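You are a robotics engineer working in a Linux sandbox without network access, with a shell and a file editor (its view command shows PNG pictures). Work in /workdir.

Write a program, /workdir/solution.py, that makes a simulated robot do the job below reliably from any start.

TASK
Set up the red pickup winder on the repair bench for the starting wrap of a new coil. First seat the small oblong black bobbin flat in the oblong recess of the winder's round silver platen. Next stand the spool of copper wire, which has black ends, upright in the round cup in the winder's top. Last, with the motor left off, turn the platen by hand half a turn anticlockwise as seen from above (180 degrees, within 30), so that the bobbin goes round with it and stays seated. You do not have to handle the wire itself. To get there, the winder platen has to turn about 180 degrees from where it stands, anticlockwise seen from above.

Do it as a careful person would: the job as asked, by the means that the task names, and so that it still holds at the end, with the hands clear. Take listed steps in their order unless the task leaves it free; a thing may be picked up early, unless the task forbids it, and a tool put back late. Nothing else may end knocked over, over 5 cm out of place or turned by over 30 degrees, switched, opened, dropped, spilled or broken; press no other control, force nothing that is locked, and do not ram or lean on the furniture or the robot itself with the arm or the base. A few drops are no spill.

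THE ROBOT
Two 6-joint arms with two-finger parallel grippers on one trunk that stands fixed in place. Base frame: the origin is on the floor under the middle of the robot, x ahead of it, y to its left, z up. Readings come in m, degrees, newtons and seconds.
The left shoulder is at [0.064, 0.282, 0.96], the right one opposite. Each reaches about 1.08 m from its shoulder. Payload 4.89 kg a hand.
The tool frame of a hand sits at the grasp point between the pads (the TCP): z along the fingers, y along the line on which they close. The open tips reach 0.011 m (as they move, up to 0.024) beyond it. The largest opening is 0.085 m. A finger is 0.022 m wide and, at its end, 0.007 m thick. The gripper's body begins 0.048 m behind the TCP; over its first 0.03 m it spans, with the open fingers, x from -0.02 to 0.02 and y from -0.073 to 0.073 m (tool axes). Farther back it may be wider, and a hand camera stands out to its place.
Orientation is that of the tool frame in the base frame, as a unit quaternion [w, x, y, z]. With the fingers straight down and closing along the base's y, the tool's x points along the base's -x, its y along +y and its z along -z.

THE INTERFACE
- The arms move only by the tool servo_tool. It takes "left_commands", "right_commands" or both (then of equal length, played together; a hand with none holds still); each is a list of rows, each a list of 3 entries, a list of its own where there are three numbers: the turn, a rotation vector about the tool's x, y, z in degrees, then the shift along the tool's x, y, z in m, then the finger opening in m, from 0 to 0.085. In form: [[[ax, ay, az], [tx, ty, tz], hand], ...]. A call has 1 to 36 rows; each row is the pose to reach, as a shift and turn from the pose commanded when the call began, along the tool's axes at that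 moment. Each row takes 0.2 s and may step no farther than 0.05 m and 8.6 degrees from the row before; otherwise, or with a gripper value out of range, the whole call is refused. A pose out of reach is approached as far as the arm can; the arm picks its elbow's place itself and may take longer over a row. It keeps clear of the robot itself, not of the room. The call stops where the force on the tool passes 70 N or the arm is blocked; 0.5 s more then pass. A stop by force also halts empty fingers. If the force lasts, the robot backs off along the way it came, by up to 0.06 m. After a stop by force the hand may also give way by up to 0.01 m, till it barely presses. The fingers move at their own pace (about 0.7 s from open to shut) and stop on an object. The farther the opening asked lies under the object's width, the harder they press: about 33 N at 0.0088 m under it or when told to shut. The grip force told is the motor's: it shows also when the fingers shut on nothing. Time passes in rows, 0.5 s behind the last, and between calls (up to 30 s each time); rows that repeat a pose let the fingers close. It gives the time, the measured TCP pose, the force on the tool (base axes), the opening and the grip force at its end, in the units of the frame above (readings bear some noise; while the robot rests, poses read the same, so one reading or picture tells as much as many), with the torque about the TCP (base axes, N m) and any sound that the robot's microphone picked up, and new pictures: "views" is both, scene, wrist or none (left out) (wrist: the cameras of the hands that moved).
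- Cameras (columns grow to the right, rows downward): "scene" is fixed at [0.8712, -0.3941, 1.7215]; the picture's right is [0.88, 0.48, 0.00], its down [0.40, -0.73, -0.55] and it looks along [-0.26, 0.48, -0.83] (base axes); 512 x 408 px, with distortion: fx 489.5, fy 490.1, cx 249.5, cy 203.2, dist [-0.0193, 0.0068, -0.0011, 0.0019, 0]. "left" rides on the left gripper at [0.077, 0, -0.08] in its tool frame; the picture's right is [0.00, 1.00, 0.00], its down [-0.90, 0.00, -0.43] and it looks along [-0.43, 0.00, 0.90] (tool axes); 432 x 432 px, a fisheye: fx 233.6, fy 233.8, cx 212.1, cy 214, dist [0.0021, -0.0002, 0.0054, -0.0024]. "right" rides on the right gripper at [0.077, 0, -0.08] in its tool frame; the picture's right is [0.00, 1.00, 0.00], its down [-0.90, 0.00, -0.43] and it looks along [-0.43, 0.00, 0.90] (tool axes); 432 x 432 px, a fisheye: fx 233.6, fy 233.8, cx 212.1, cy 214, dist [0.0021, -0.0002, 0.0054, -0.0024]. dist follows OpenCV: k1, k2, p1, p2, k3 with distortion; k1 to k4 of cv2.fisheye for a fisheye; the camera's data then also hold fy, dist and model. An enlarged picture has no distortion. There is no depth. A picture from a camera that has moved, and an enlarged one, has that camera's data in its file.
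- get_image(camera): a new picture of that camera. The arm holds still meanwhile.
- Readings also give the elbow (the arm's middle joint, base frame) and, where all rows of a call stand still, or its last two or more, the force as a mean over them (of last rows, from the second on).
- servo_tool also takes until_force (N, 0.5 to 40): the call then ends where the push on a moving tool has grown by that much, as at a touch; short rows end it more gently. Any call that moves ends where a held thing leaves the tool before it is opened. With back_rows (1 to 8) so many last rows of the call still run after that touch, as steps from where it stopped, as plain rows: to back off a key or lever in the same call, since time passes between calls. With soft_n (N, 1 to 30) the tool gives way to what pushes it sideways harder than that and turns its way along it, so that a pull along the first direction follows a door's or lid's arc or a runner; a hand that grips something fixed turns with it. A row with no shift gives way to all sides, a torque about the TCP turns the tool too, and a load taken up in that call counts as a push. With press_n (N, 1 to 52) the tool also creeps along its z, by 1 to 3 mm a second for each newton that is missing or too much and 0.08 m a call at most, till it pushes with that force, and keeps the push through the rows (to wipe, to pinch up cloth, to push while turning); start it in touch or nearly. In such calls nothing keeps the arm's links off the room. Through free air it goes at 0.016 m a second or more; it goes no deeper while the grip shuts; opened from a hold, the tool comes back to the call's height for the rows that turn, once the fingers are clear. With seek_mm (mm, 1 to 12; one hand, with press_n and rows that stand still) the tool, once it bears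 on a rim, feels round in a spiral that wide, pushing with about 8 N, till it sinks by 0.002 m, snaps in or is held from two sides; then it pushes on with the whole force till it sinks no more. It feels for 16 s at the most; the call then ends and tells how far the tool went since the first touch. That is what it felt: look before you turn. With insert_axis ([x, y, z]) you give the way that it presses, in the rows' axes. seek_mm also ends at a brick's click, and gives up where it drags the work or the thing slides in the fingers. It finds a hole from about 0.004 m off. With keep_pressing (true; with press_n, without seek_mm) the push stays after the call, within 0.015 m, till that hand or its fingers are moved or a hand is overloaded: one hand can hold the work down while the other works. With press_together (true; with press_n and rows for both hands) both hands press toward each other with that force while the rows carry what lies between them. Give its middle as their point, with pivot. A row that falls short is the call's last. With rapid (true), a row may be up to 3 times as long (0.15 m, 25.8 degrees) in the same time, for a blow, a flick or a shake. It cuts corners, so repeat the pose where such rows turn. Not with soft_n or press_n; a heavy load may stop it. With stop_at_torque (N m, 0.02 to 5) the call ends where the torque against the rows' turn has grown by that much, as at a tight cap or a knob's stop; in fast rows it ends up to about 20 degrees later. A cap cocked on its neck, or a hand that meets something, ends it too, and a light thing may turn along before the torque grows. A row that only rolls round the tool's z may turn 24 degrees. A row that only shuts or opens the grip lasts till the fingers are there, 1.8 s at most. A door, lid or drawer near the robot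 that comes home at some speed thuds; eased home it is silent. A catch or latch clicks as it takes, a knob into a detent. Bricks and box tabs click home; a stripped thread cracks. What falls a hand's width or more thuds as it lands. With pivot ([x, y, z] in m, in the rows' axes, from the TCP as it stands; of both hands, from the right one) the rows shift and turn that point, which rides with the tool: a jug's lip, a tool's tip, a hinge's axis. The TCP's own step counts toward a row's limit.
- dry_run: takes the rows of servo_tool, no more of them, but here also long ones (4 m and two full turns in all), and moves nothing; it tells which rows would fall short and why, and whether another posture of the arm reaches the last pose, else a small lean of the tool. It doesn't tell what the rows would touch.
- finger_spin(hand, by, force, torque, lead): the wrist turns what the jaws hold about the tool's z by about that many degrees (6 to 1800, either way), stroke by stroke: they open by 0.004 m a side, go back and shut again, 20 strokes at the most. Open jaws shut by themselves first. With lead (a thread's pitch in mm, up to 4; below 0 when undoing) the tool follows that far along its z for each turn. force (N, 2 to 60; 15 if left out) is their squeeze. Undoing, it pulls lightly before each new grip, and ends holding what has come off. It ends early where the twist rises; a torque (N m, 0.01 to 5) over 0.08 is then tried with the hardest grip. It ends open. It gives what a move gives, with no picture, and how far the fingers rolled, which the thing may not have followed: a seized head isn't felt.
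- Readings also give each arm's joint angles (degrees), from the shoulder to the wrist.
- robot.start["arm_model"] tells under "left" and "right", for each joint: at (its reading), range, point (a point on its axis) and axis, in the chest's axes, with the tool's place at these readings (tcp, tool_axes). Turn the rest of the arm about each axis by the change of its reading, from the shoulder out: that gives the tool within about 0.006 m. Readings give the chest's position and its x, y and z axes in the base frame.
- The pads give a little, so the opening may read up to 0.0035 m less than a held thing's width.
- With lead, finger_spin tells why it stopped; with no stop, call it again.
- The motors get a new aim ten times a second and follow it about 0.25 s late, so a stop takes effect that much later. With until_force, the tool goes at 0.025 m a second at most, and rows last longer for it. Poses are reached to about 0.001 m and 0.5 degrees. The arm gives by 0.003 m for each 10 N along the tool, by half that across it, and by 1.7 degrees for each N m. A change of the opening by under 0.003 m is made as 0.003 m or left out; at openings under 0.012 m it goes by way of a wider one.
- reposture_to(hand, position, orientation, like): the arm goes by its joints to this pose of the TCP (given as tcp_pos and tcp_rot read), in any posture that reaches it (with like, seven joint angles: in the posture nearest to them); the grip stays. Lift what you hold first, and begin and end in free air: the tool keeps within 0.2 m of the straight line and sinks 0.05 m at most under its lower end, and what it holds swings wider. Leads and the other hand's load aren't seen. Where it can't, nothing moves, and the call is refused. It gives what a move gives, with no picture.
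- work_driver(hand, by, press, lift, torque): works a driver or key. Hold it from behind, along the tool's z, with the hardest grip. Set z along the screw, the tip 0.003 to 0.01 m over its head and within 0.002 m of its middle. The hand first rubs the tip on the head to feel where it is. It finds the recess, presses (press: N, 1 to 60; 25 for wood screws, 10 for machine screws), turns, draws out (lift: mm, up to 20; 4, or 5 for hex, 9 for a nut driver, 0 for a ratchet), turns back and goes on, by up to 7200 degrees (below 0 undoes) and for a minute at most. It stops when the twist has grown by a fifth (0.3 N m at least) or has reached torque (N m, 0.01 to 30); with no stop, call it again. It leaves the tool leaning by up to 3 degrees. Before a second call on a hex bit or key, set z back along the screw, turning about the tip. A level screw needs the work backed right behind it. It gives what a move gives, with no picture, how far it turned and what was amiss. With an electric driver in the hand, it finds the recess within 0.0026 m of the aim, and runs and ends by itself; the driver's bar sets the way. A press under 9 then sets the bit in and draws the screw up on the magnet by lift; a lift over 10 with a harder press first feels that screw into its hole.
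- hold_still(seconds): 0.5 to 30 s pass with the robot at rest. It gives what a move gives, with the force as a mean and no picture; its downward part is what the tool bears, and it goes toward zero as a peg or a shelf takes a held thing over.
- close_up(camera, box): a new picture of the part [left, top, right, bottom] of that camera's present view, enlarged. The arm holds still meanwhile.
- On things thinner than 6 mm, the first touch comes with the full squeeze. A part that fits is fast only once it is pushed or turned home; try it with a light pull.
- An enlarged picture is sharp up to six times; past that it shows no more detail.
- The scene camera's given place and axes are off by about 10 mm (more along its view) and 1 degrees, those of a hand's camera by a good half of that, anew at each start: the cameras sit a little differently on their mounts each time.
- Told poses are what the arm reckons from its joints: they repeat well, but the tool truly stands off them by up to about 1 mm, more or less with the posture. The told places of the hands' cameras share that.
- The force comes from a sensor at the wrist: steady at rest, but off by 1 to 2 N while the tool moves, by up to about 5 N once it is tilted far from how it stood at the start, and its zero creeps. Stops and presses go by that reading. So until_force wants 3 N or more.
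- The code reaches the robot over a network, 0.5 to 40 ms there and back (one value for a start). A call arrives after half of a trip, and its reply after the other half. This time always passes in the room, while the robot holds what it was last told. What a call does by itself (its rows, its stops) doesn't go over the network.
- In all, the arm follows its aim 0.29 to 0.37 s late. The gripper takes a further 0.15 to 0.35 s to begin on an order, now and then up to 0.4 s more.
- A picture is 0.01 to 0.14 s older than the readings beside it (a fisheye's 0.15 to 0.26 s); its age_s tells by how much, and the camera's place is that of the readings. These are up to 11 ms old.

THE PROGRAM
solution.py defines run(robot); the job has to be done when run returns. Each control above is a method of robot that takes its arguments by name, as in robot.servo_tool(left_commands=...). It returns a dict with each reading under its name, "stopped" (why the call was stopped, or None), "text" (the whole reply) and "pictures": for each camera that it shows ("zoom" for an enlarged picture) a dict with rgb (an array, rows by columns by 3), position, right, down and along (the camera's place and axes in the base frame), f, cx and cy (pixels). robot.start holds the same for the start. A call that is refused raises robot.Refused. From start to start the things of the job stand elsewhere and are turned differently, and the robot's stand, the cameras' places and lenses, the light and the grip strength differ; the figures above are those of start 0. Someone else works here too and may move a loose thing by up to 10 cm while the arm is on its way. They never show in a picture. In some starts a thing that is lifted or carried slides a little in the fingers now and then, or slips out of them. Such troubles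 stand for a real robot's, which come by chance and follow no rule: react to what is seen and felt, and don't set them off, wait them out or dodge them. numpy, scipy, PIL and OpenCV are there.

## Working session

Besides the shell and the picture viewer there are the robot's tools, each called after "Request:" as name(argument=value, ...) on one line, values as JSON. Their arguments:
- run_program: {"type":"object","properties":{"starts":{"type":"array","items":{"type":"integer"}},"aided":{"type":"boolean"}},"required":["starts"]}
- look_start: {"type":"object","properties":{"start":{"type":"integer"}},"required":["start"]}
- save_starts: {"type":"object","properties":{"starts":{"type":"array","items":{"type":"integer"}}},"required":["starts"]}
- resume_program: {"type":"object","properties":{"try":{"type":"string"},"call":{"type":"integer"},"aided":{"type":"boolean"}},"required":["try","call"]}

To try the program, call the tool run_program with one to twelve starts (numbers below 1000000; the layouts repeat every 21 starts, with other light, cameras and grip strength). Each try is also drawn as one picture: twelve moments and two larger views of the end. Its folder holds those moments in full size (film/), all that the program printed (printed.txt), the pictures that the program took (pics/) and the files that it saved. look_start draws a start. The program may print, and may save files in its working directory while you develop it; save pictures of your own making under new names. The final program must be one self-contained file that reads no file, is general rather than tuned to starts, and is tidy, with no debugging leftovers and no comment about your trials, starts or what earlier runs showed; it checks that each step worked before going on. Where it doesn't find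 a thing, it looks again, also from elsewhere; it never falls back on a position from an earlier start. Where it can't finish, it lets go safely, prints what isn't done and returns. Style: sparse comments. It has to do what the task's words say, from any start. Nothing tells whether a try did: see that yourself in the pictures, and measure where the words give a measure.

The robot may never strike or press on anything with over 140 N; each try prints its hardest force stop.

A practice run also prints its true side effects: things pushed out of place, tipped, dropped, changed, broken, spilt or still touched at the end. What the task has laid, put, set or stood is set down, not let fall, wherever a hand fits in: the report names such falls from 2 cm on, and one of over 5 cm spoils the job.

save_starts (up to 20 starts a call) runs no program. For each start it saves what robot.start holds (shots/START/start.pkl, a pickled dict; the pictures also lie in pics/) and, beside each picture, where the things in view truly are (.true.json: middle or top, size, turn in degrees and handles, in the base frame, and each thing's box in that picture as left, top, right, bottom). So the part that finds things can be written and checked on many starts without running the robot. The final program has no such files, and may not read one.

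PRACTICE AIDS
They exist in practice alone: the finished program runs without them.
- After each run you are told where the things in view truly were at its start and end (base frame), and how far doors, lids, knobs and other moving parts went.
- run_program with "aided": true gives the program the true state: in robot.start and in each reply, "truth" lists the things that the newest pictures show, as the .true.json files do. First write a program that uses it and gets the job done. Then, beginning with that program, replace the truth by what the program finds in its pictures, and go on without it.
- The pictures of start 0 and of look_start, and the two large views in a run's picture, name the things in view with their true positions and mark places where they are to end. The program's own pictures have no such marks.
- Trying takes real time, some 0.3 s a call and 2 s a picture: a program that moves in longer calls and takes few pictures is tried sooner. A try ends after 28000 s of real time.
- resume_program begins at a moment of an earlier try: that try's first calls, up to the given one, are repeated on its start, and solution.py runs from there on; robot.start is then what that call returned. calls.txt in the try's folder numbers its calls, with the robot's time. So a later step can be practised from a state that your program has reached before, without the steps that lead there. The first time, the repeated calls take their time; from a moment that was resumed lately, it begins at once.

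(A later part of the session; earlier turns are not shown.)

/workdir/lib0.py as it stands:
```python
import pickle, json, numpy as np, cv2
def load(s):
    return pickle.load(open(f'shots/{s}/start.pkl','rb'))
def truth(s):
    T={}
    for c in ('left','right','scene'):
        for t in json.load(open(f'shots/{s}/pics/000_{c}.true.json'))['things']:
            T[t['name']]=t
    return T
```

View /workdir/pics/m0.png

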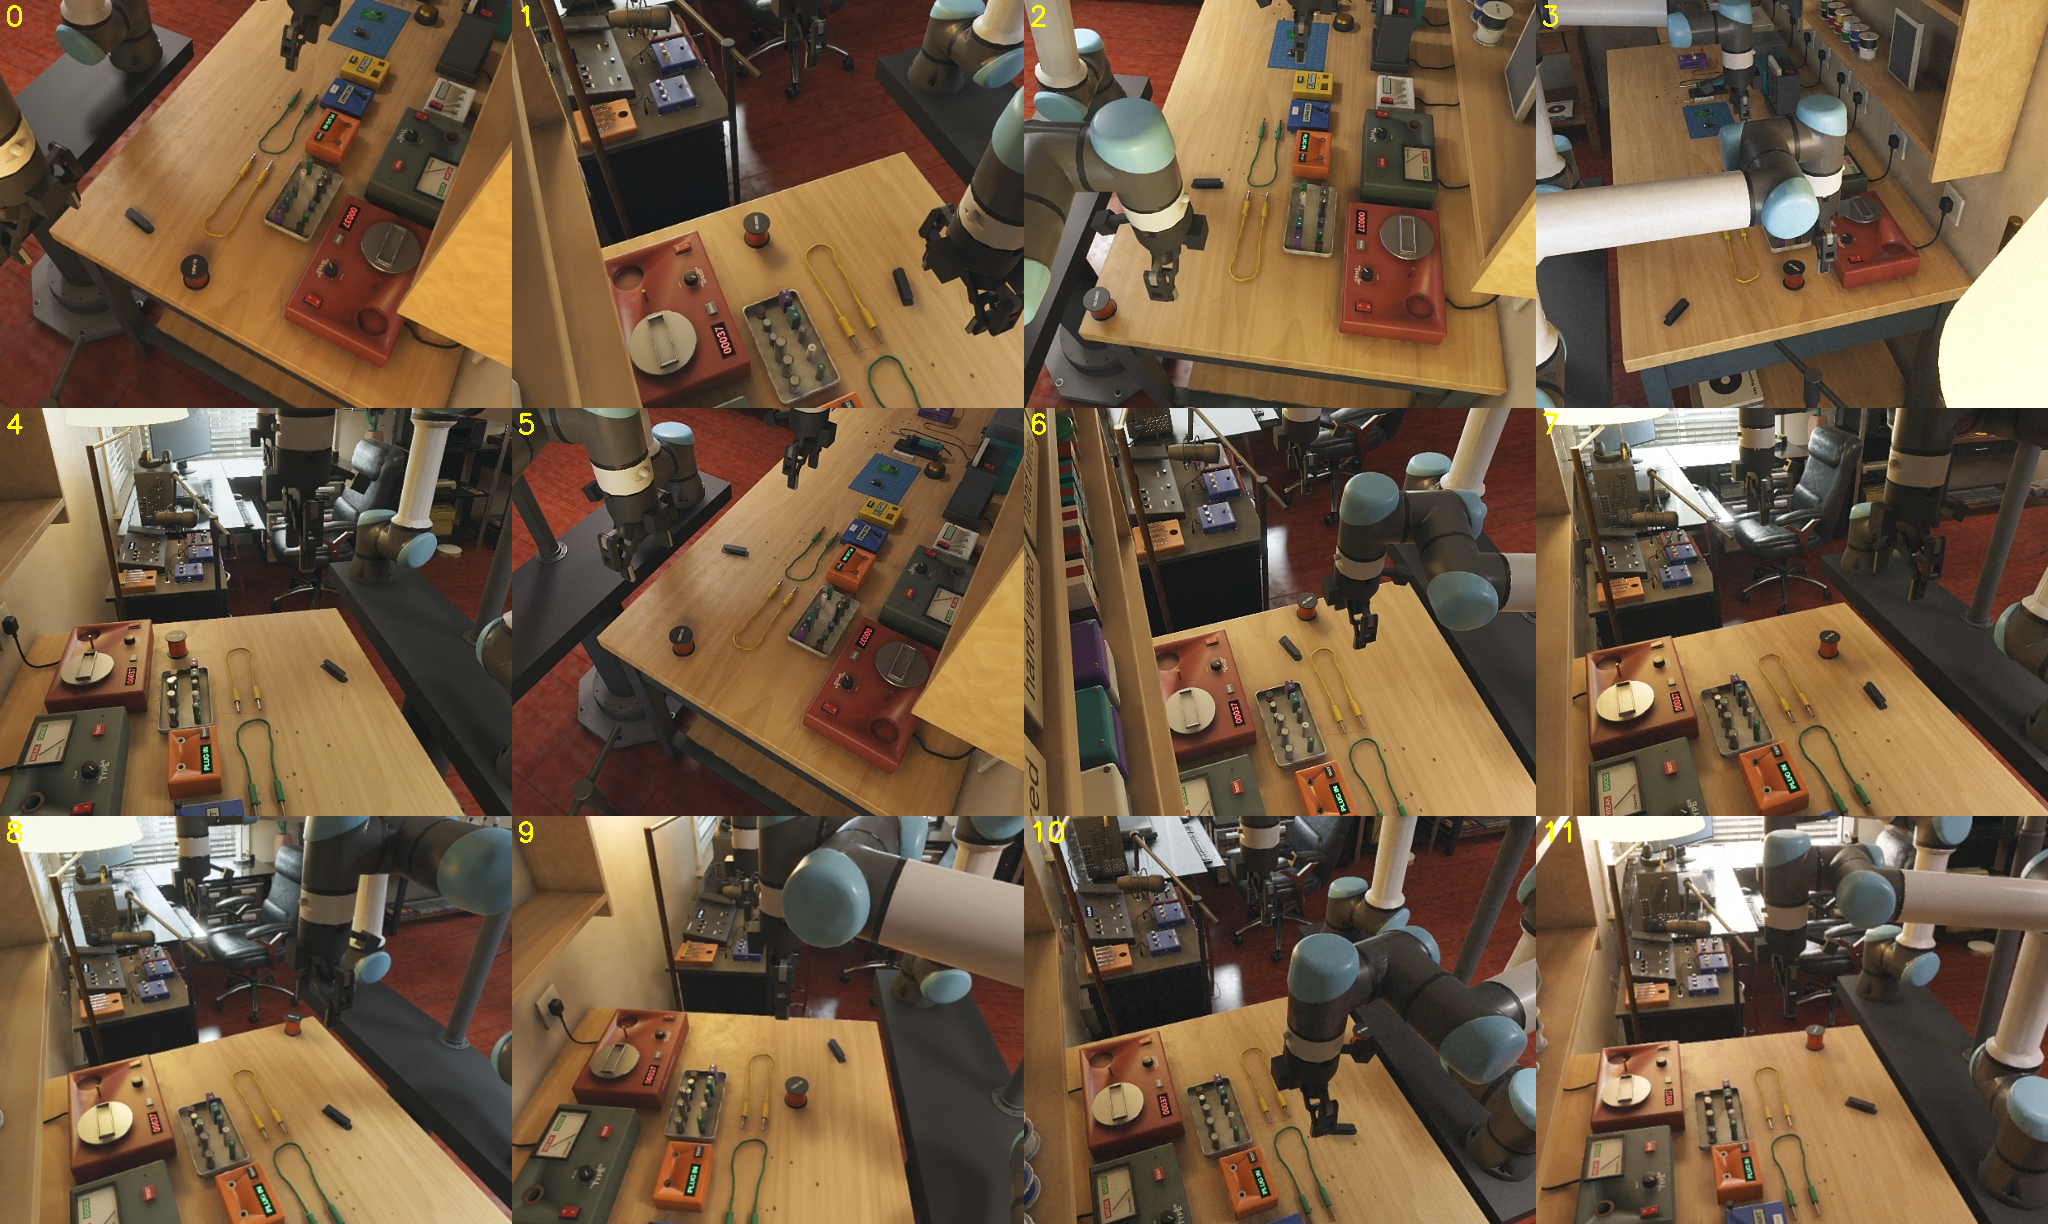

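View /workdir/pics/m1.png

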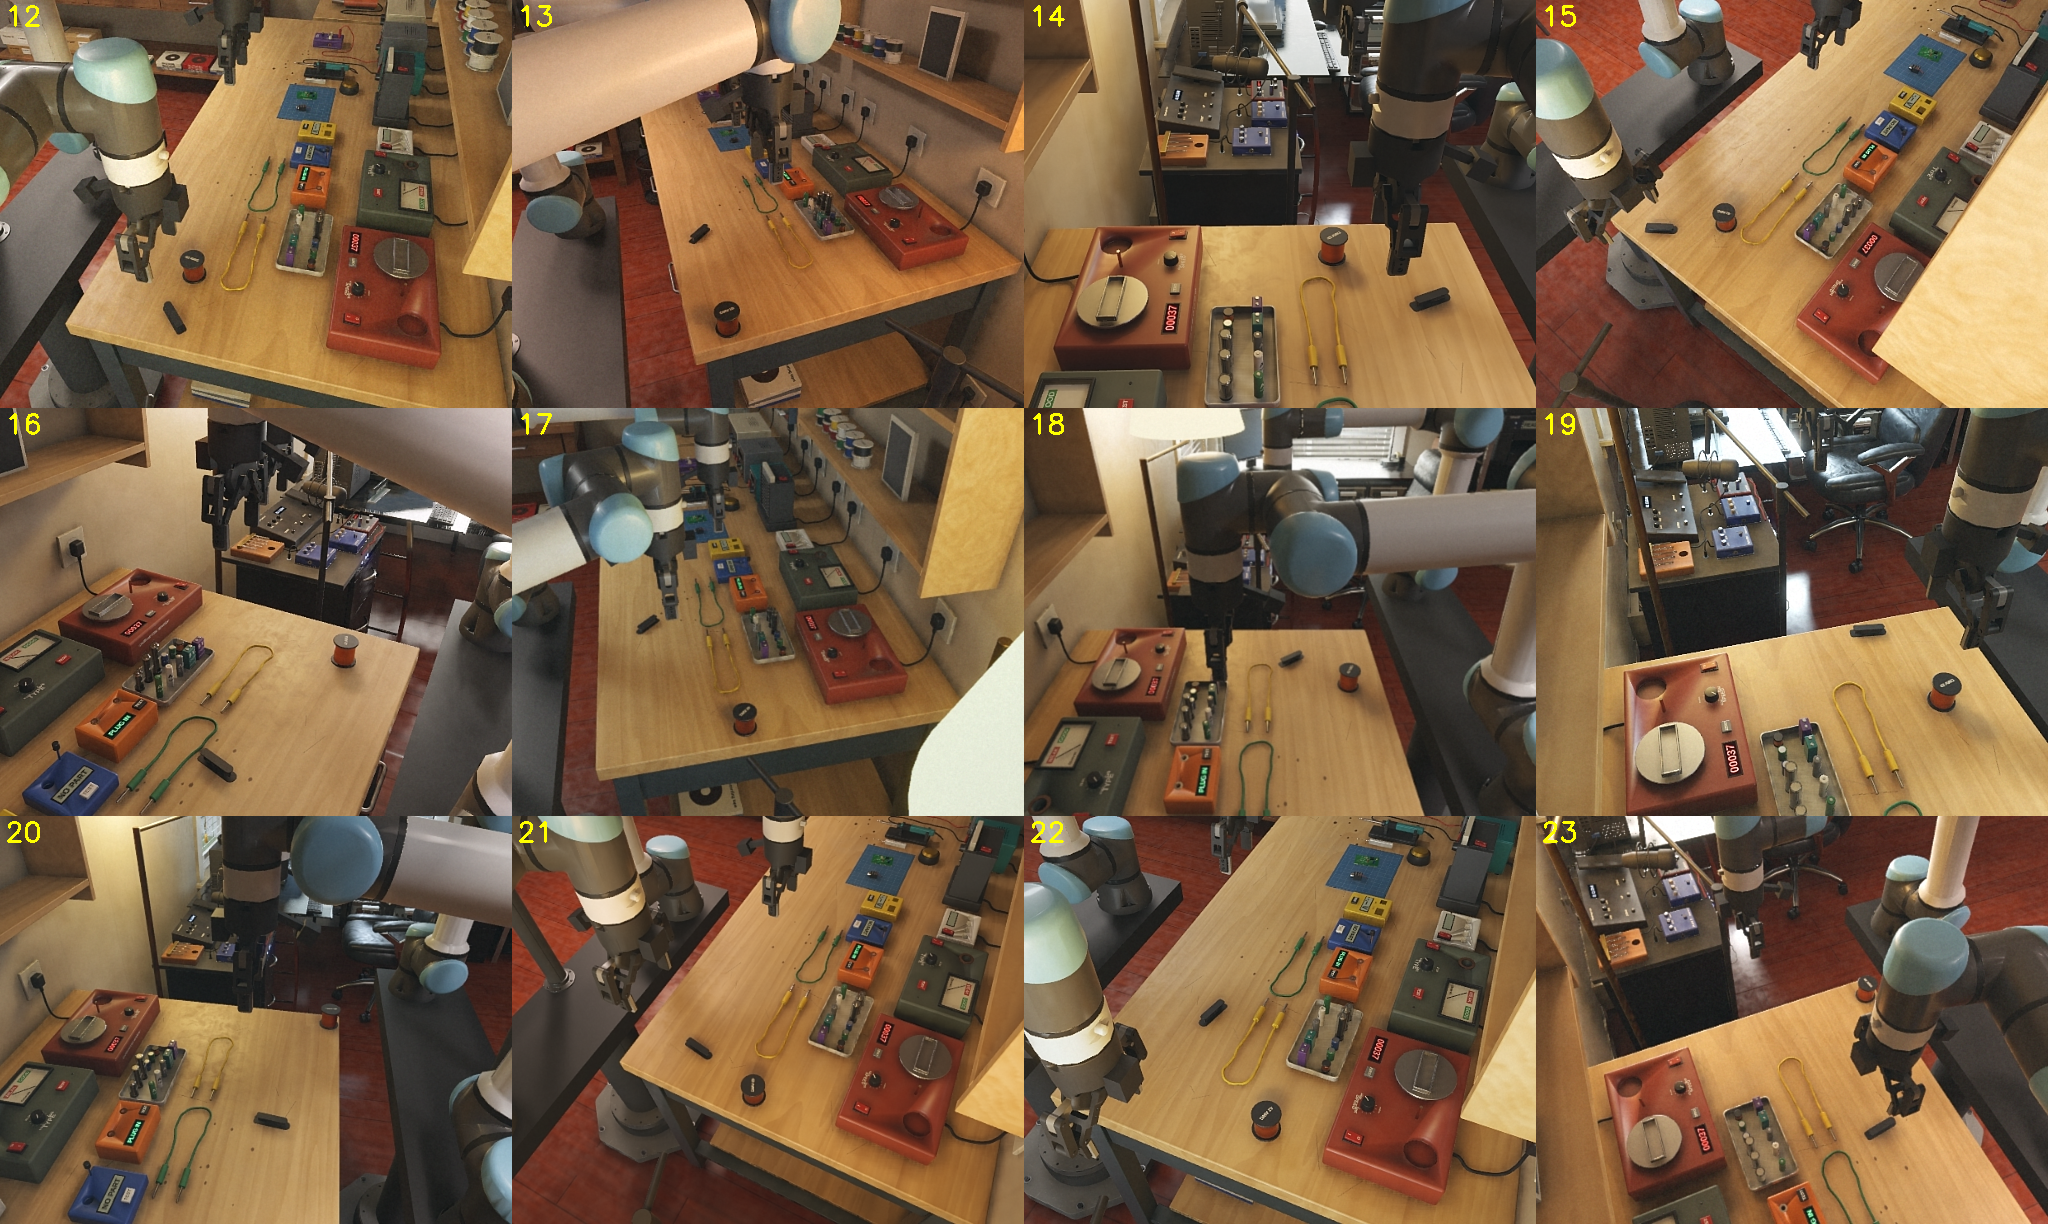

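```bash
cd /workdir; python3 -c "
from lib0 import *
ims=[]
for s in [0,1,3,9,13,19]:
  for c in ('right','left'):
    im=load(s)['pictures'][c]['rgb'][:,:,::-1].copy()
    cv2.putText(im,str(s)+c,(5,25),0,0.9,(0,255,255),2)
    ims.append(im)
cv2.imwrite(f'pics/m2.png',np.vstack([np.hstack(ims[i:i+4]) for i in range(0,12,4)]))
"
cat > solution.py <<'E'
import numpy as np
def run(robot):
    print(dir(robot))
    r=robot.close_up(camera='scene',box=[280,190,440,370])
    print(r['text'])
    print({k:v for k,v in r['pictures']['zoom'].items() if k!='rgb'}, r['pictures']['zoom']['rgb'].shape)
    r=robot.close_up(camera='right',box=[260,160,330,230])
    print(r['text'])
    print({k:v for k,v in r['pictures']['zoom'].items() if k!='rgb'}, r['pictures']['zoom']['rgb'].shape)
    r=robot.close_up(camera='scene',box=[350,205,435,290])
    r=robot.dry_run(right_commands=[[[0,0,0],[-0.45,0.35,0.28],0.05]])
    print(r)
    r=robot.dry_run(right_commands=[[[0,0,0],[-0.45,0.35,0.18],0.05]])
    print(r)
    r=robot.dry_run(right_commands=[[[0,0,0],[-0.48,0.25,0.18],0.05]])
    print(r)
E
```

```text
(no output)
```

View /workdir/pics/m2.png

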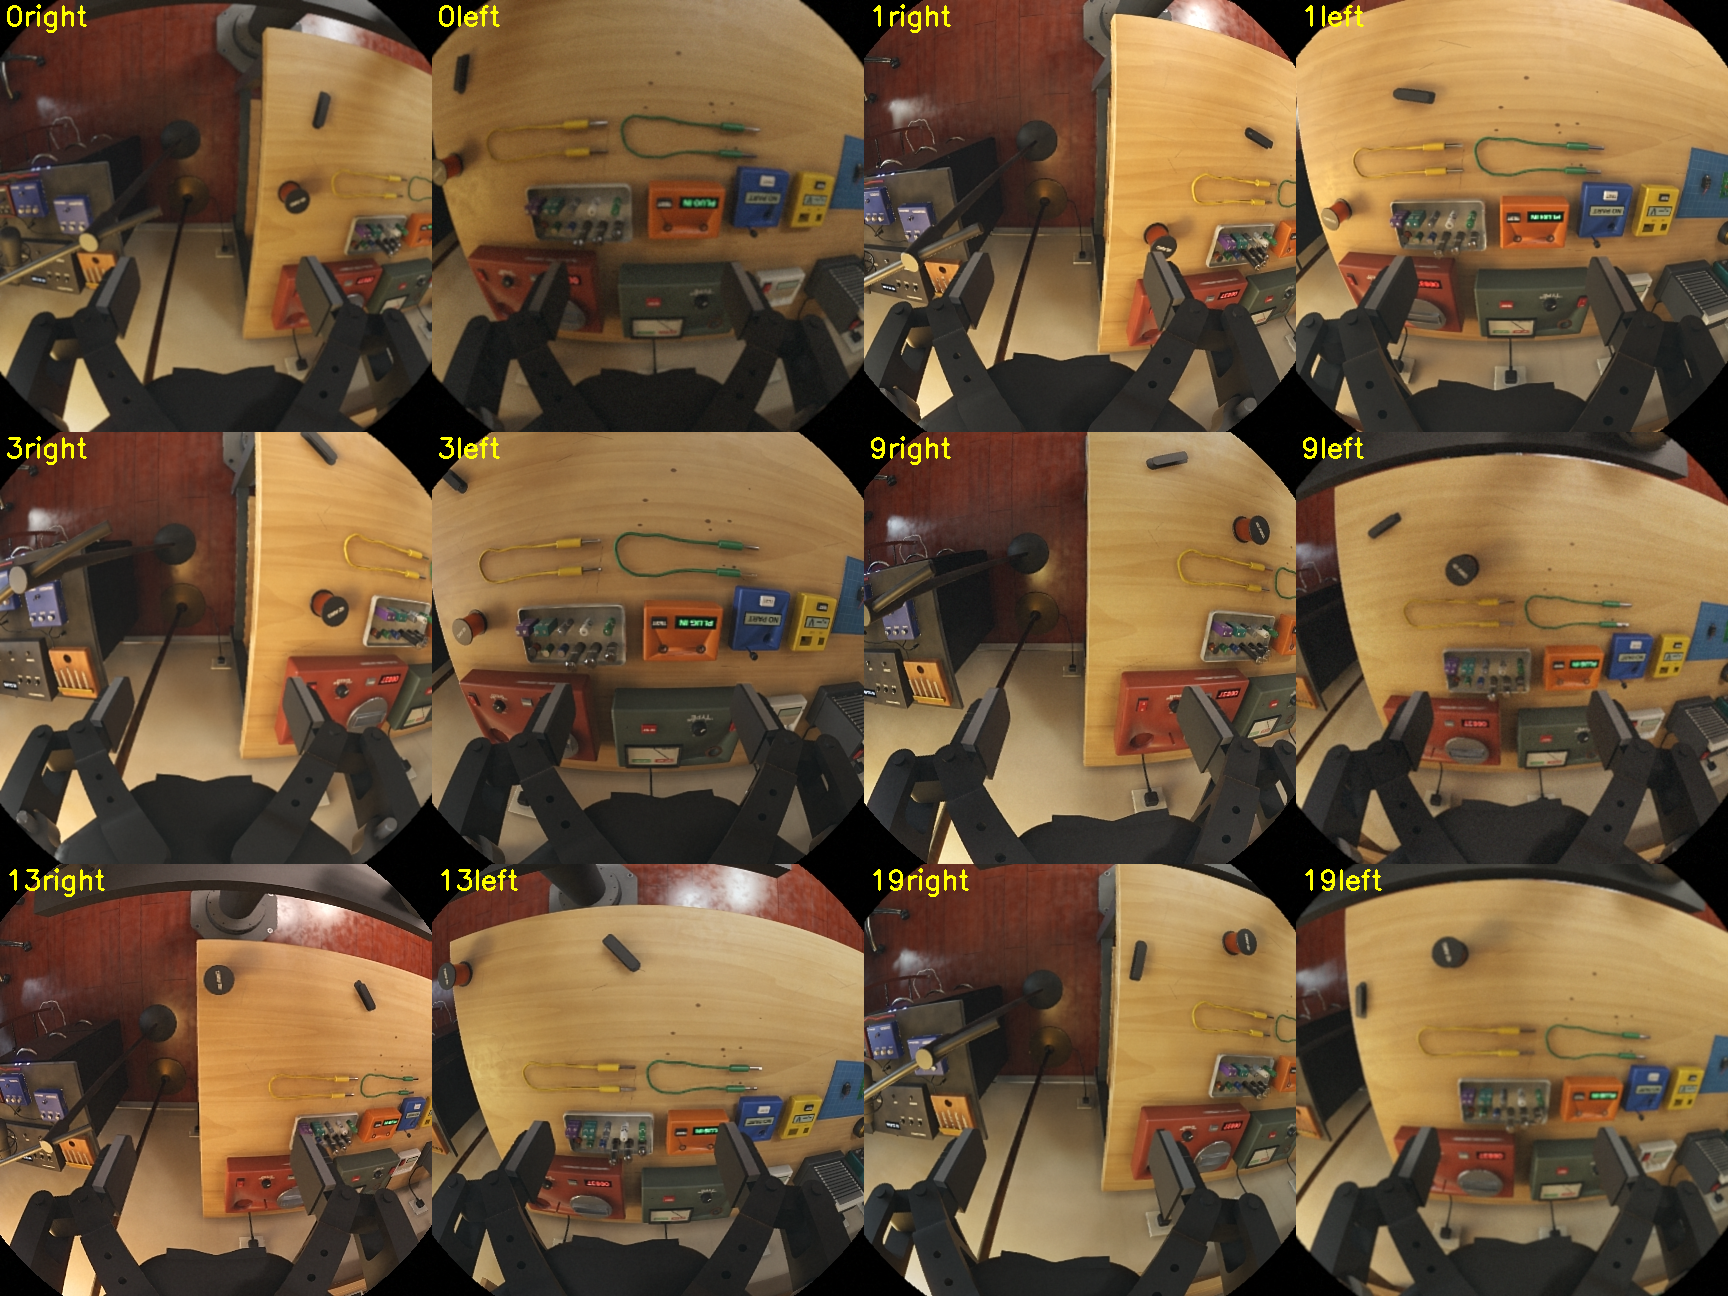

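Request:
run_program(starts=[0], aided=true)

```text
start 0: the program ran to its end; ended at 0 s after 6 calls; force stops 0; side effects: none; picture: runs/003_start0/film.png
truly, at the start (base frame, m): pickup bobbin middle [0.41, -0.037, 0.829], turned -11.0 degrees; winder platen recess top [0.9, 0.125, 0.893], turned -90.0 degrees; copper wire spool middle [0.587, -0.089, 0.847], turned -65.0 degrees; winder spool cup top [0.925, -0.025, 0.865], turned -90.0 degrees; winder platen middle [0.9, 0.125, 0.89], turned to -0.0 degrees (shut 0.0, open 360.0); cable tester test button middle [0.658, 0.332, 0.868], slid to -0.0 (shut 0.0, open 0.002); rechargeable aa cell middle [0.671, 0.257, 0.848], turned -90.0 degrees; rechargeable aa cell middle [0.671, 0.221, 0.848], turned -90.0 degrees; cable tester middle [0.68, 0.37, 0.842], turned -90.0 degrees; el eighty-four valve middle [0.719, 0.228, 0.86], turned -90.0 degrees; green patch cable middle [0.562, 0.339, 0.823]; twelve ax seven valve middle [0.719, 0.257, 0.85], turned -90.0 degrees; six v six valve middle [0.719, 0.199, 0.865], turned -90.0 degrees; alkaline aa cell middle [0.671, 0.185, 0.848], turned -90.0 degrees; yellow patch cable first jack middle [0.585, 0.21, 0.827], turned -1.0 degrees; yellow patch cable second jack middle [0.54, 0.21, 0.827], turned -1.0 degrees
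truly, at the end (base frame, m): pickup bobbin middle [0.41, -0.037, 0.829], turned -11.0 degrees; winder platen recess top [0.9, 0.125, 0.893], turned -90.0 degrees; copper wire spool middle [0.587, -0.089, 0.847], turned -65.0 degrees; winder spool cup top [0.925, -0.025, 0.865], turned -90.0 degrees; winder platen middle [0.9, 0.125, 0.89], turned to -0.0 degrees (shut 0.0, open 360.0); cable tester test button middle [0.658, 0.332, 0.868], slid to -0.0 (shut 0.0, open 0.002); rechargeable aa cell middle [0.671, 0.257, 0.848], turned -90.0 degrees; rechargeable aa cell middle [0.671, 0.221, 0.848], turned -90.0 degrees; cable tester middle [0.68, 0.37, 0.842], turned -90.0 degrees; el eighty-four valve middle [0.719, 0.228, 0.86], turned -90.0 degrees; green patch cable middle [0.562, 0.339, 0.823]; twelve ax seven valve middle [0.719, 0.257, 0.85], turned -90.0 degrees; six v six valve middle [0.719, 0.199, 0.865], turned -90.0 degrees; alkaline aa cell middle [0.671, 0.185, 0.848], turned -90.0 degrees; yellow patch cable first jack middle [0.585, 0.21, 0.827], turned -1.0 degrees; yellow patch cable second jack middle [0.54, 0.21, 0.827], turned -1.0 degrees
truly, parts that move: winder platen turns from 0 (shut) to 360 (open) degrees: -0 at the start, -0 to -0 on the way, -0 at the end; cable tester test button slides from 0 (shut) to 2 (open) mm: -0 at the start, -0 to -0 on the way, -0 at the end
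and 0.0 degrees; no clear posture reaches the last pose from here)', 'truth': [{'name': 'pickup bobbin', 'centre': [0.41, -0.037, 0.829], 'size': [0.08, 0.022, 0.018], 'yaw': -11.0, 'tilt': 0, 'foot_top_z': [0.82, 0.838]}, {'name': 'winder platen recess', 'top': [0.9, 0.125, 0.893], 'size': [0.083, 0.025], 'yaw': -90.0}, {'name': 'copper wire spool', 'centre': [0.587, -0.089, 0.847], 'size': [0.054, 0.054, 0.054], 'yaw': -65.0, 'tilt': 0, 'foot_top_z': [0.82, 0.874]}, {'name': 'winder spool cup', 'top': [0.925, -0.025, 0.865], 'size': [0.058, 0.058], 'yaw': -90.0}, {'name': 'winder platen', 'centre': [0.9, 0.125, 0.89], 'moves': 'turns', 'axis': [0.0, 0.0, 1.0], 'pivot': [0.9, 0.125, 0.89], 'now': -0.0, 'shut_open': [0.0, 360.0]}, {'name': 'cable tester test button', 'centre': [0.658, 0.332, 0.868], 'handles': [[0.658, 0.332, 0.871]], 'moves': 'slides', 'axis': [0.0, 0.0, -1.0], 'now': -0.0, 'shut_open': [0.0, 0.002]}, {'name': 'rechargeable aa cell', 'centre': [0.671, 0.257, 0.848], 'size': [0.014, 0.014, 0.049], 'yaw': -90.0, 'tilt': 0, 'foot_top_z': [0.824, 0.873]}, {'name': 'rechargeable aa cell', 'centre': [0.671, 0.221, 0.848], 'size': [0.014, 0.014, 0.049], 'yaw': -90.0, 'tilt': 0, 'foot_top_z': [0.824, 0.873]}, {'name': 'cable tester', 'centre': [0.68, 0.37, 0.842], 'size': [0.12, 0.09, 0.045], 'yaw': -90.0, 'tilt': 0, 'foot_top_z': [0.82, 0.865]}, {'name': 'el eighty-four valve', 'centre': [0.719, 0.228, 0.86], 'size': [0.021, 0.021, 0.072], 'yaw': -90.0, 'tilt': 0, 'foot_top_z': [0.824, 0.896]}, {'name': 'green patch cable', 'centre': [0.562, 0.339, 0.823], 'corners': [[0.585, 0.425, 0.827], [0.54, 0.425, 0.827], [0.534, 0.275, 0.823], [0.582, 0.276, 0.823]], 'top_z': 0.827}, {'name': 'twelve ax seven valve', 'centre': [0.719, 0.257, 0.85], 'size': [0.021, 0.021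, 0.052], 'yaw': -90.0, 'tilt': 0, 'foot_top_z': [0.824, 0.876]}, {'name': 'six v six valve', 'centre': [0.719, 0.199, 0.865], 'size': [0.021, 0.021, 0.082], 'yaw': -90.0, 'tilt': 0, 'foot_top_z': [0.824, 0.906]}, {'name': 'alkaline aa cell', 'centre': [0.671, 0.185, 0.848], 'size': [0.014, 0.014, 0.049], 'yaw': -90.0, 'tilt': 0, 'foot_top_z': [0.824, 0.873]}, {'name': 'yellow patch cable first jack', 'centre': [0.585, 0.21, 0.827], 'size': [0.014, 0.014, 0.07], 'yaw': -1.0, 'tilt': 90, 'foot_top_z': [0.82, 0.834]}, {'name': 'yellow patch cable second jack', 'centre': [0.54, 0.21, 0.827], 'size': [0.014, 0.014, 0.07], 'yaw': -1.0, 'tilt': 90, 'foot_top_z': [0.82, 0.834]}], 'pictures': {}}
```

```bash
cd /workdir; ls -R runs/003_start0; cut -c1-700 runs/003_start0/printed.txt; cat runs/003_start0/calls.txt
```

```text
runs/003_start0:
calls.txt
film
film.png
pics
printed.txt
solution.py

runs/003_start0/film:
00_0s.png
01_0s.png
02_0s.png
03_0s.png
04_0s.png
05_0s.png
06_0s.png
07_0s.png
08_0s.png
09_0s.png
10_0s.png
11_0s.png

runs/003_start0/pics:
000_left.json
000_left.png
000_right.json
000_right.png
000_scene.json
000_scene.png
001_zoom.json
001_zoom.png
002_zoom.json
002_zoom.png
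003_zoom.json
003_zoom.png
['Refused', '__class__', '__delattr__', '__dict__', '__dir__', '__doc__', '__eq__', '__firstlineno__', '__format__', '__ge__', '__getattr__', '__getattribute__', '__getstate__', '__gt__', '__hash__', '__init__', '__init_subclass__', '__le__', '__lt__', '__module__', '__ne__', '__new__', '__reduce__', '__reduce_ex__', '__repr__', '__setattr__', '__sizeof__', '__static_attributes__', '__str__', '__subclasshook__', '__weakref__', '_answer', '_n', 'start']
2.27 times; it has an f, cx and cy of its own
{'position': array([ 0.8712, -0.3941,  1.7215]), 'right': array([0.8783, 0.4782, 0.    ]), 'down': array([ 0.3989, -0.7327, -0.5513]), 'along': array([-0.2636,  0.4842, -0.8343]), 'f': 1110.2, 'cx': 4.8, 'cy': 29.7, 'age_s': 0.025} (410, 512, 3)
5.21 times; it has an f, cx and cy of its own
{'position': array([ 0.4253, -0.2494,  1.2674]), 'right': array([-2.e-04,  1.e+00,  6.e-04]), 'down': array([ 9.019e-01, -1.000e-04,  4.321e-01]), 'along': array([ 4.321e-01,  7.000e-04, -9.019e-01]), 'f': 1217.4, 'cx': -253.9, 'cy': 326.8, 'age_s': 0.227} (432, 432, 3)
{'stopped': None, 'text': 'right hand would fall short: row 1 (row 1: joint 3 at its end (1 is at the shoulder); short by 0.166 m and 0.0 degrees; no clear posture reaches the last pose from here)', 'right hand would fall short': 'row 1 (row 1: joint 3 at its end (1 is at the shoulder); short by 0.166 m and 0.0 degrees; no clear posture reaches the last pose from here)', 'truth': [{'name': 'pickup bobbin', 'centre': [0.41, -0.037, 0.829], 'size': [0.08, 0.022, 0.018], 'yaw': -11.0, 'tilt': 0, 'foot_top_z': [0.82, 0.838]}, {'name': 'winder platen recess', 'top': [0.9, 0.125, 0.893], 'size': [0.083, 0.025], 'yaw': -90.0}, {'name': 'copper wire spool', 'centre': [0.587, -0.089, 0.847], 'size': 
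{'stopped': None, 'text': 'right hand would fall short: row 1 (row 1: joint 3 at its end (1 is at the shoulder); short by 0.191 m and 0.0 degrees; no clear posture reaches the last pose from here)', 'right hand would fall short': 'row 1 (row 1: joint 3 at its end (1 is at the shoulder); short by 0.191 m and 0.0 degrees; no clear posture reaches the last pose from here)', 'truth': [{'name': 'pickup bobbin', 'centre': [0.41, -0.037, 0.829], 'size': [0.08, 0.022, 0.018], 'yaw': -11.0, 'tilt': 0, 'foot_top_z': [0.82, 0.838]}, {'name': 'winder platen recess', 'top': [0.9, 0.125, 0.893], 'size': [0.083, 0.025], 'yaw': -90.0}, {'name': 'copper wire spool', 'centre': [0.587, -0.089, 0.847], 'size': 
{'stopped': None, 'text': 'right hand would fall short: row 1 (row 1: joint 3 at its end (1 is at the shoulder); short by 0.167 m and 0.0 degrees; no clear posture reaches the last pose from here)', 'right hand would fall short': 'row 1 (row 1: joint 3 at its end (1 is at the shoulder); short by 0.167 m and 0.0 degrees; no clear posture reaches the last pose from here)', 'truth': [{'name': 'pickup bobbin', 'centre': [0.41, -0.037, 0.829], 'size': [0.08, 0.022, 0.018], 'yaw': -11.0, 'tilt': 0, 'foot_top_z': [0.82, 0.838]}, {'name': 'winder platen recess', 'top': [0.9, 0.125, 0.893], 'size': [0.083, 0.025], 'yaw': -90.0}, {'name': 'copper wire spool', 'centre': [0.587, -0.089, 0.847], 'size': 
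1 0.0 s close_up
2 0.1 s close_up
3 0.1 s close_up
4 0.1 s dry_run
5 0.1 s dry_run
6 0.1 s dry_run
```

View /workdir/runs/003_start0/film.png

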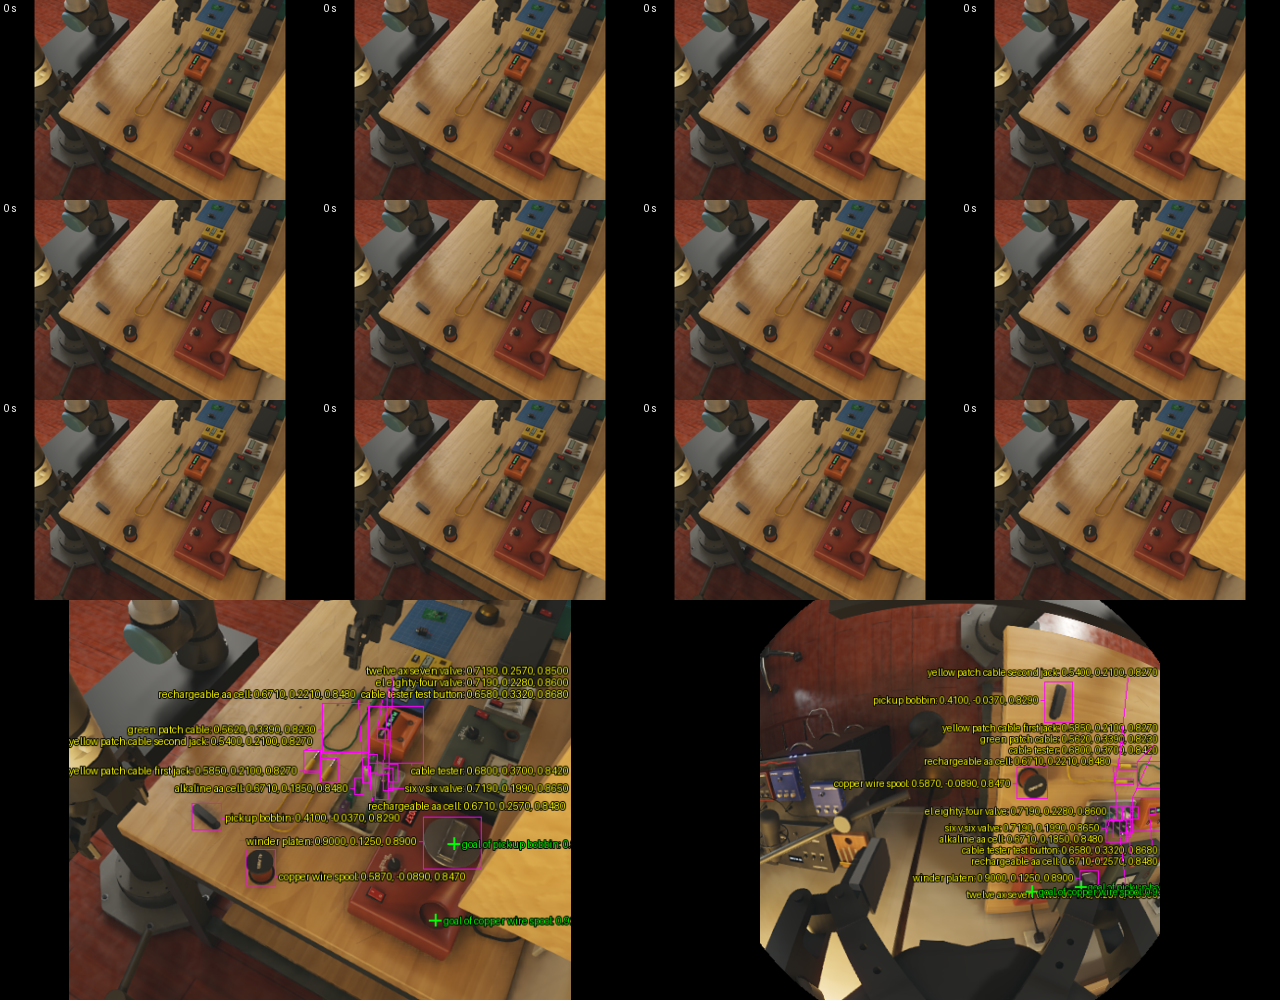

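```bash
cd /workdir; python3 -c "
import cv2,numpy as np
ims=[cv2.imread(f'runs/003_start0/pics/00{i}_zoom.png') for i in (1,2,3)]
ims=[cv2.resize(i,(int(i.shape[1]*600/i.shape[0]),600),interpolation=cv2.INTER_CUBIC) for i in ims]
cv2.imwrite('pics/z.png',np.hstack(ims))"
```

```text
(no output)
```

View /workdir/pics/z.png

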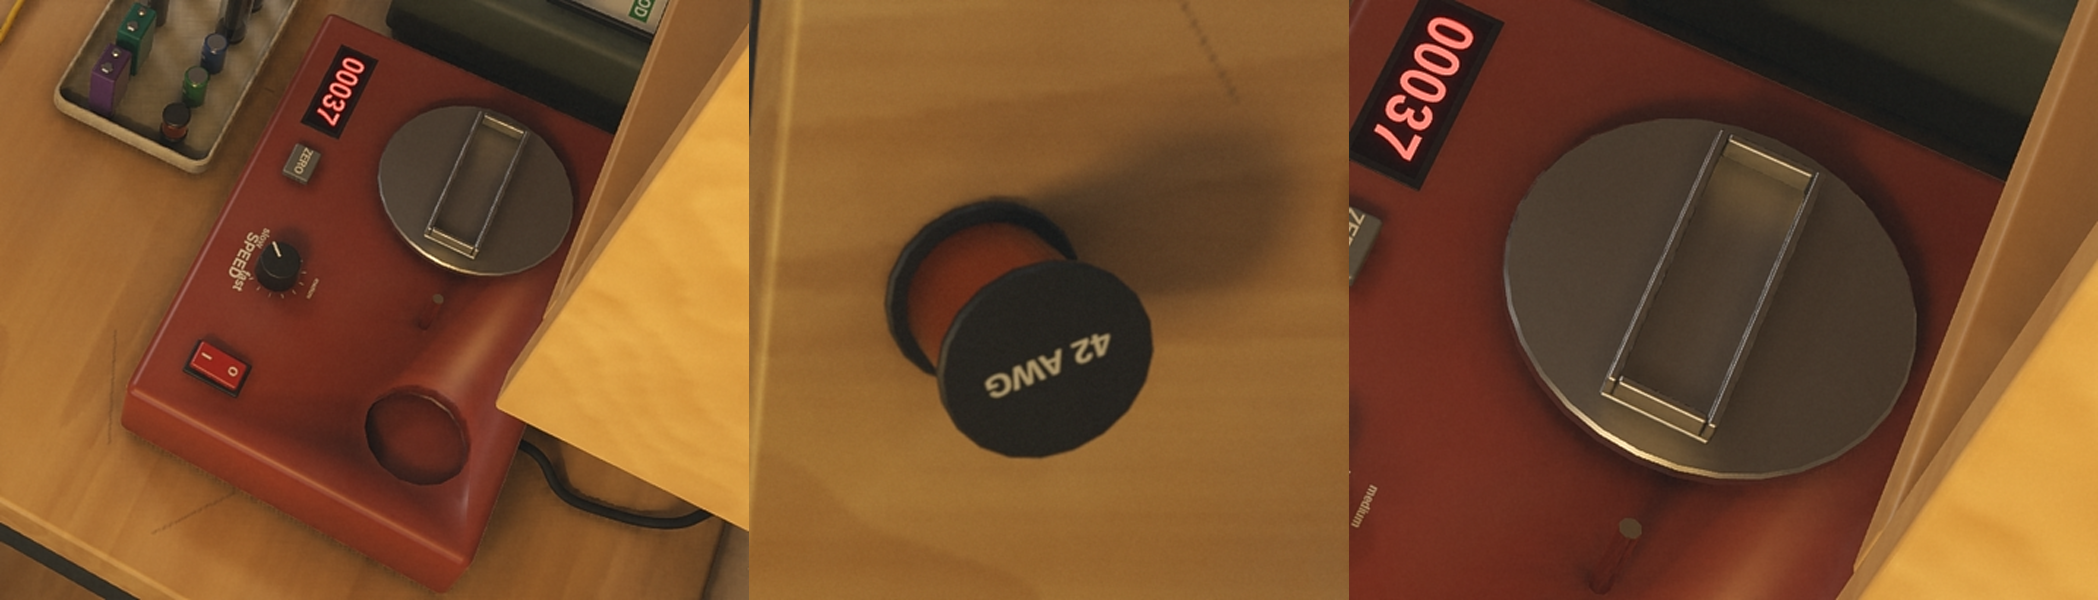

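```bash
cd /workdir; cat >> lib0.py <<'E'
def ray(p,uv):
    uv=np.array(uv,float).reshape(-1,1,2)
    K=np.array([[p['f'],0,p['cx']],[0,p.get('fy',p['f']),p['cy']],[0,0,1]])
    m=p.get('model')
    if m=='fisheye': n=cv2.fisheye.undistortPoints(uv,K,np.array(p['dist'],float))
    elif m: n=cv2.undistortPoints(uv,K,np.array(p['dist'],float))
    else: n=cv2.undistortPoints(uv,K,None)
    n=n.reshape(-1,2)
    d=n[:,:1]*np.array(p['right'])+n[:,1:]*np.array(p['down'])+np.array(p['along'])
    return d/np.linalg.norm(d,axis=1,keepdims=True)
def tri(os,ds):
    A=np.zeros((3,3));b=np.zeros(3)
    for o,d in zip(os,ds):
        M=np.eye(3)-np.outer(d,d);A+=M;b+=M@o
    x=np.linalg.solve(A,b)
    return x,[np.linalg.norm(np.cross(x-o,d)) for o,d in zip(os,ds)]
def plane(p,uv,z):
    d=ray(p,uv);o=np.array(p['position'])
    return o+d*((z-o[2])/d[:,2:3])
def loadpic(f):
    p=json.load(open(f.replace('.png','.json')))
    p['rgb']=cv2.imread(f)[:,:,::-1].copy()
    for k in ('position','right','down','along'): p[k]=np.array(p[k])
    return p
E
python3 -c "
from lib0 import *
np.set_printoptions(precision=3,suppress=True)
def T(obs):
    os=[];ds=[]
    for s,uv in obs:
        p=load(s)['pictures']['scene'];c=np.array(truth(s)['winder platen recess']['top']);c[2]=0
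        os.append(p['position']-c);ds.append(ray(p,uv)[0])
    print(tri(os,ds))
T([(0,(400,319)),(2,(446,288)),(3,(396,181)),(12,(463,273)),(17,(410,187)),(16,(145,58)),(4,(68,115))])
# bench corners
for s,uv in [(0,(50,234)),(2,(55,327)),(12,(67,323)),(2,(480,388)),(13,(184,363))]:
    p=load(s)['pictures']['scene'];c=np.array(truth(s)['winder platen recess']['top']);c[2]=0
    print(s,plane(p,uv,0.82)-c,plane(p,uv,0.82))
"

```

```text
(array([ 0.036, -0.235,  1.135]), [np.float64(0.00598417924908153), np.float64(0.012472788134753868), np.float64(0.006888118685419254), np.float64(0.0069230149290371145), np.float64(0.008704805190302785), np.float64(0.03164044134558457), np.float64(0.02719759677678982)])
0 [[-0.649 -0.268  0.82 ]] [[ 0.251 -0.143  0.82 ]]
2 [[-0.644 -0.264  0.82 ]] [[ 0.256 -0.239  0.82 ]]
12 [[-0.617 -0.278  0.82 ]] [[ 0.283 -0.203  0.82 ]]
2 [[ 0.183 -0.271  0.82 ]] [[ 1.083 -0.246  0.82 ]]
13 [[-0.645 -0.302  0.82 ]] [[ 0.305 -0.177  0.82 ]]
```

```bash
cd /workdir; cat > kin.py <<'E'
import numpy as np
from scipy.spatial.transform import Rotation

UP = np.array([0.0, 0.0, 1.0])


def unit(v):
    return np.asarray(v, float) / np.linalg.norm(v)


def rot(axis, degrees):
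    x, y, z = axis
    k = np.array([[0, -z, y], [z, 0, -x], [-y, x, 0]], float)
    a = np.radians(degrees)
    return np.eye(3) + np.sin(a) * k + (1 - np.cos(a)) * k @ k


def wrap(degrees, period=360.0):
    return (degrees + period / 2) % period - period / 2


def angle_about(axis, a, b):
    a, b = a - axis * (a @ axis), b - axis * (b @ axis)
    return np.degrees(np.arctan2(np.cross(a, b) @ axis, a @ b))


def attitude(yaw, lean, bank=0.0):
    """Tool axes. The camera side (tool x) faces yaw; a positive lean points the fingers that way too."""
    return rot(UP, yaw) @ rot((1, 0, 0), bank) @ rot((0, 1, 0), -lean) @ np.diag([1.0, -1.0, -1.0])


class Kinematics:
    def __init__(self, start, side):
        m = start["arm_model"][side]
        keep = [0, 1, 3, 4, 5, 6]
        chest, axes = np.array(start["chest position"]), np.array(start["chest axes"])
        self.keep = keep
        self.at = np.array(m["at"])[keep]
        self.range = np.array(m["range"])[keep]
        self.point = np.array(m["point"])[keep] @ axes + chest
        self.axis = np.array([unit(a) for a in np.array(m["axis"])[keep] @ axes])
        self.tcp = np.array(m["tcp"]) @ axes + chest
        self.tool = Rotation.from_matrix((np.array(m["tool_axes"]) @ axes).T).as_matrix()
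        p, across = self.point, self.axis[1]
        flat = lambda v: np.linalg.norm(v - across * (v @ across))
        self.upper, self.fore = flat(p[2] - p[1]), flat(p[3] - p[2])
        self.link = (p[5] - p[4]) @ self.axis[4]
        self.hand = (self.tcp - p[4]) @ self.tool[:, 2]
        self.offset = (p[4] - p[0]) @ across

    def forward(self, q):
        R, t, points, axes = np.eye(3), np.zeros(3), [], []
        for angle, p, a in zip(q - self.at, self.point, self.axis):
            points.append(R @ p + t)
            axes.append(R @ a)
            step = rot(a, angle)
            R, t = R @ step, R @ (p - step @ p) + t
        return R @ self.tcp + t, R @ self.tool, np.array(points), np.array(axes)

    def inverse(self, p, R):
        wrist = p - self.hand * R[:, 2] - self.point[0]
        radius = np.hypot(wrist[0], wrist[1])
        if radius < abs(self.offset) + 0.02:
            return None
        heading = np.arctan2(wrist[1], wrist[0]) - np.arcsin(self.offset / radius)
        ahead = np.array([np.cos(heading), np.sin(heading), 0])
        link = unit(np.cross(R[:, 2], np.cross(UP, ahead)))
        v = wrist - self.link * link
        c = ((v @ ahead) ** 2 + v[2] ** 2 - self.upper ** 2 - self.fore ** 2) / (2 * self.upper * self.fore)
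        if abs(c) >= 1:
            return None
        elbow = np.arccos(c)
        lift = np.arctan2(v @ ahead, v[2]) - np.arctan2(self.fore * np.sin(elbow), self.upper + self.fore * c)
        q = np.degrees([heading * self.axis[0, 2], lift, elbow,
                        lift + elbow + np.pi / 2 - np.arctan2(link @ ahead, link[2]), np.pi / 2, 0])
        q[3] = 100 + wrap(q[3] - 100)
        for joint, column in ((4, 2), (5, 0)):
            _, tool, _, axes = self.forward(q)
            q[joint] += angle_about(axes[joint], tool[:, column], R[:, column])
        return q
E
python3 -c "
from lib0 import *
from kin import *
np.set_printoptions(precision=1,suppress=True,linewidth=200)
d=load(0)
L=Kinematics(d,'left');R=Kinematics(d,'right')
print(L.upper,L.fore,L.link,L.hand,L.offset,R.offset)
print(attitude(180,0))
for K in (L,R):
  for a in [(180,0),(0,30),(-90,45,10),(60,-20)]:
    p=np.array([.6,0,.9]);M=attitude(*a);q=K.inverse(p,M);pp,RR,_,_=K.forward(q);print(q,(pp-p)*1000,np.abs(RR-M).max())
for P in [(0.95,0.125),(0.95,0.075),(0.95,0.025),(0.9,0.025),(0.85,0.025)]:
  print(P)
  for lean in (0,20,30,40,45,50,60):
    out=[]
    for bank in (0,3,6,9,12,15,20):
      M=attitude(-90,lean,bank)
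      # pad corner at bobbin
      tip=np.array([P[0],P[1],0.895]);p=tip-M@np.array([-0.011,0,0.0225])
      q=L.inverse(p,M); q2=L.inverse(p+[0,0,0.03],M)
      out.append('   --- ' if q is None else '%3.0f/%3.0f'%(q[2],q2[2] if q2 is not None else -1))
    print('  lean',lean,out,M[:,2]*10)
for P in [(0.975,-0.025),(0.975,-0.075),(0.975,-0.125)]:
  print(P)
  for lean in (20,30,35,40,45,50):
    out=[]
    for yaw in (-10,0,10,20,30,40,50):
      M=attitude(yaw,lean)
      q=R.inverse(np.array([P[0],P[1],0.9]),M)
      out.append('    --- ' if q is None else '%3.0f/%4.0f'%(q[2],q[5]))
    print('  lean',lean,out)
np.set_printoptions(precision=4)
from scipy.spatial.transform import Rotation as Ro
for s in range(8):
  d=load(s)
  for c in ('left','right'):
    p=d['pictures'][c];w,x,y,z=d[c+'_tcp_rot'];M=Ro.from_quat([x,y,z,w]).as_matrix()
    print(s,c,M.T@(p['position']-d[c+'_tcp_pos']),M.T@p['along'],M.T@p['right'],p['f'],p['cx'],p['cy'])
"

```

```text
0.4249840468935877 0.3920718502603316 0.0999892536007253 0.2420472782639383 -0.13402574841275913 0.13395762279165815
[[-1.  0.  0.]
 [ 0.  1.  0.]
 [ 0.  0. -1.]]
[ 26.6  31.6  85.7 117.3  90.   26.6] [-0.2 -0.  -0. ] 0.00015998710885173475
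[  32.    28.4  104.8  159.3  105.4 -151.5] [-0.1 -0.1 -0. ] 9.278360067105362e-05
[ 12.4  29.  110.9 161.1  48.4 106.4] [-0.2 -0.1 -0.1] 0.00025213843892724075
[  19.5   31.4   87.5  115.    70.3 -101.1] [-0.1 -0.1 -0. ] 0.0002299449172936674
[26.6 63.1 28.4 91.5 90.  26.6] [179.   89.4   0.1] 0.00012994858765810096
[  32.    43.6   63.4  133.1  105.4 -151.6] [152.4  95.   88. ] 8.310466881839007e-05Traceback (most recent call last):
  File "<string>", line 11, in <module>
    p=np.array([.6,0,.9]);M=attitude(*a);q=K.inverse(p,M);pp,RR,_,_=K.forward(q);print(q,(pp-p)*1000,np.abs(RR-M).max())
                                                                    ~~~~~~~~~^^^
  File "/workdir/kin.py", line 53, in forward
    for angle, p, a in zip(q - self.at, self.point, self.axis):
                           ~~^~~~~~~~~
TypeError: unsupported operand type(s) for -: 'NoneType' and 'float'
```

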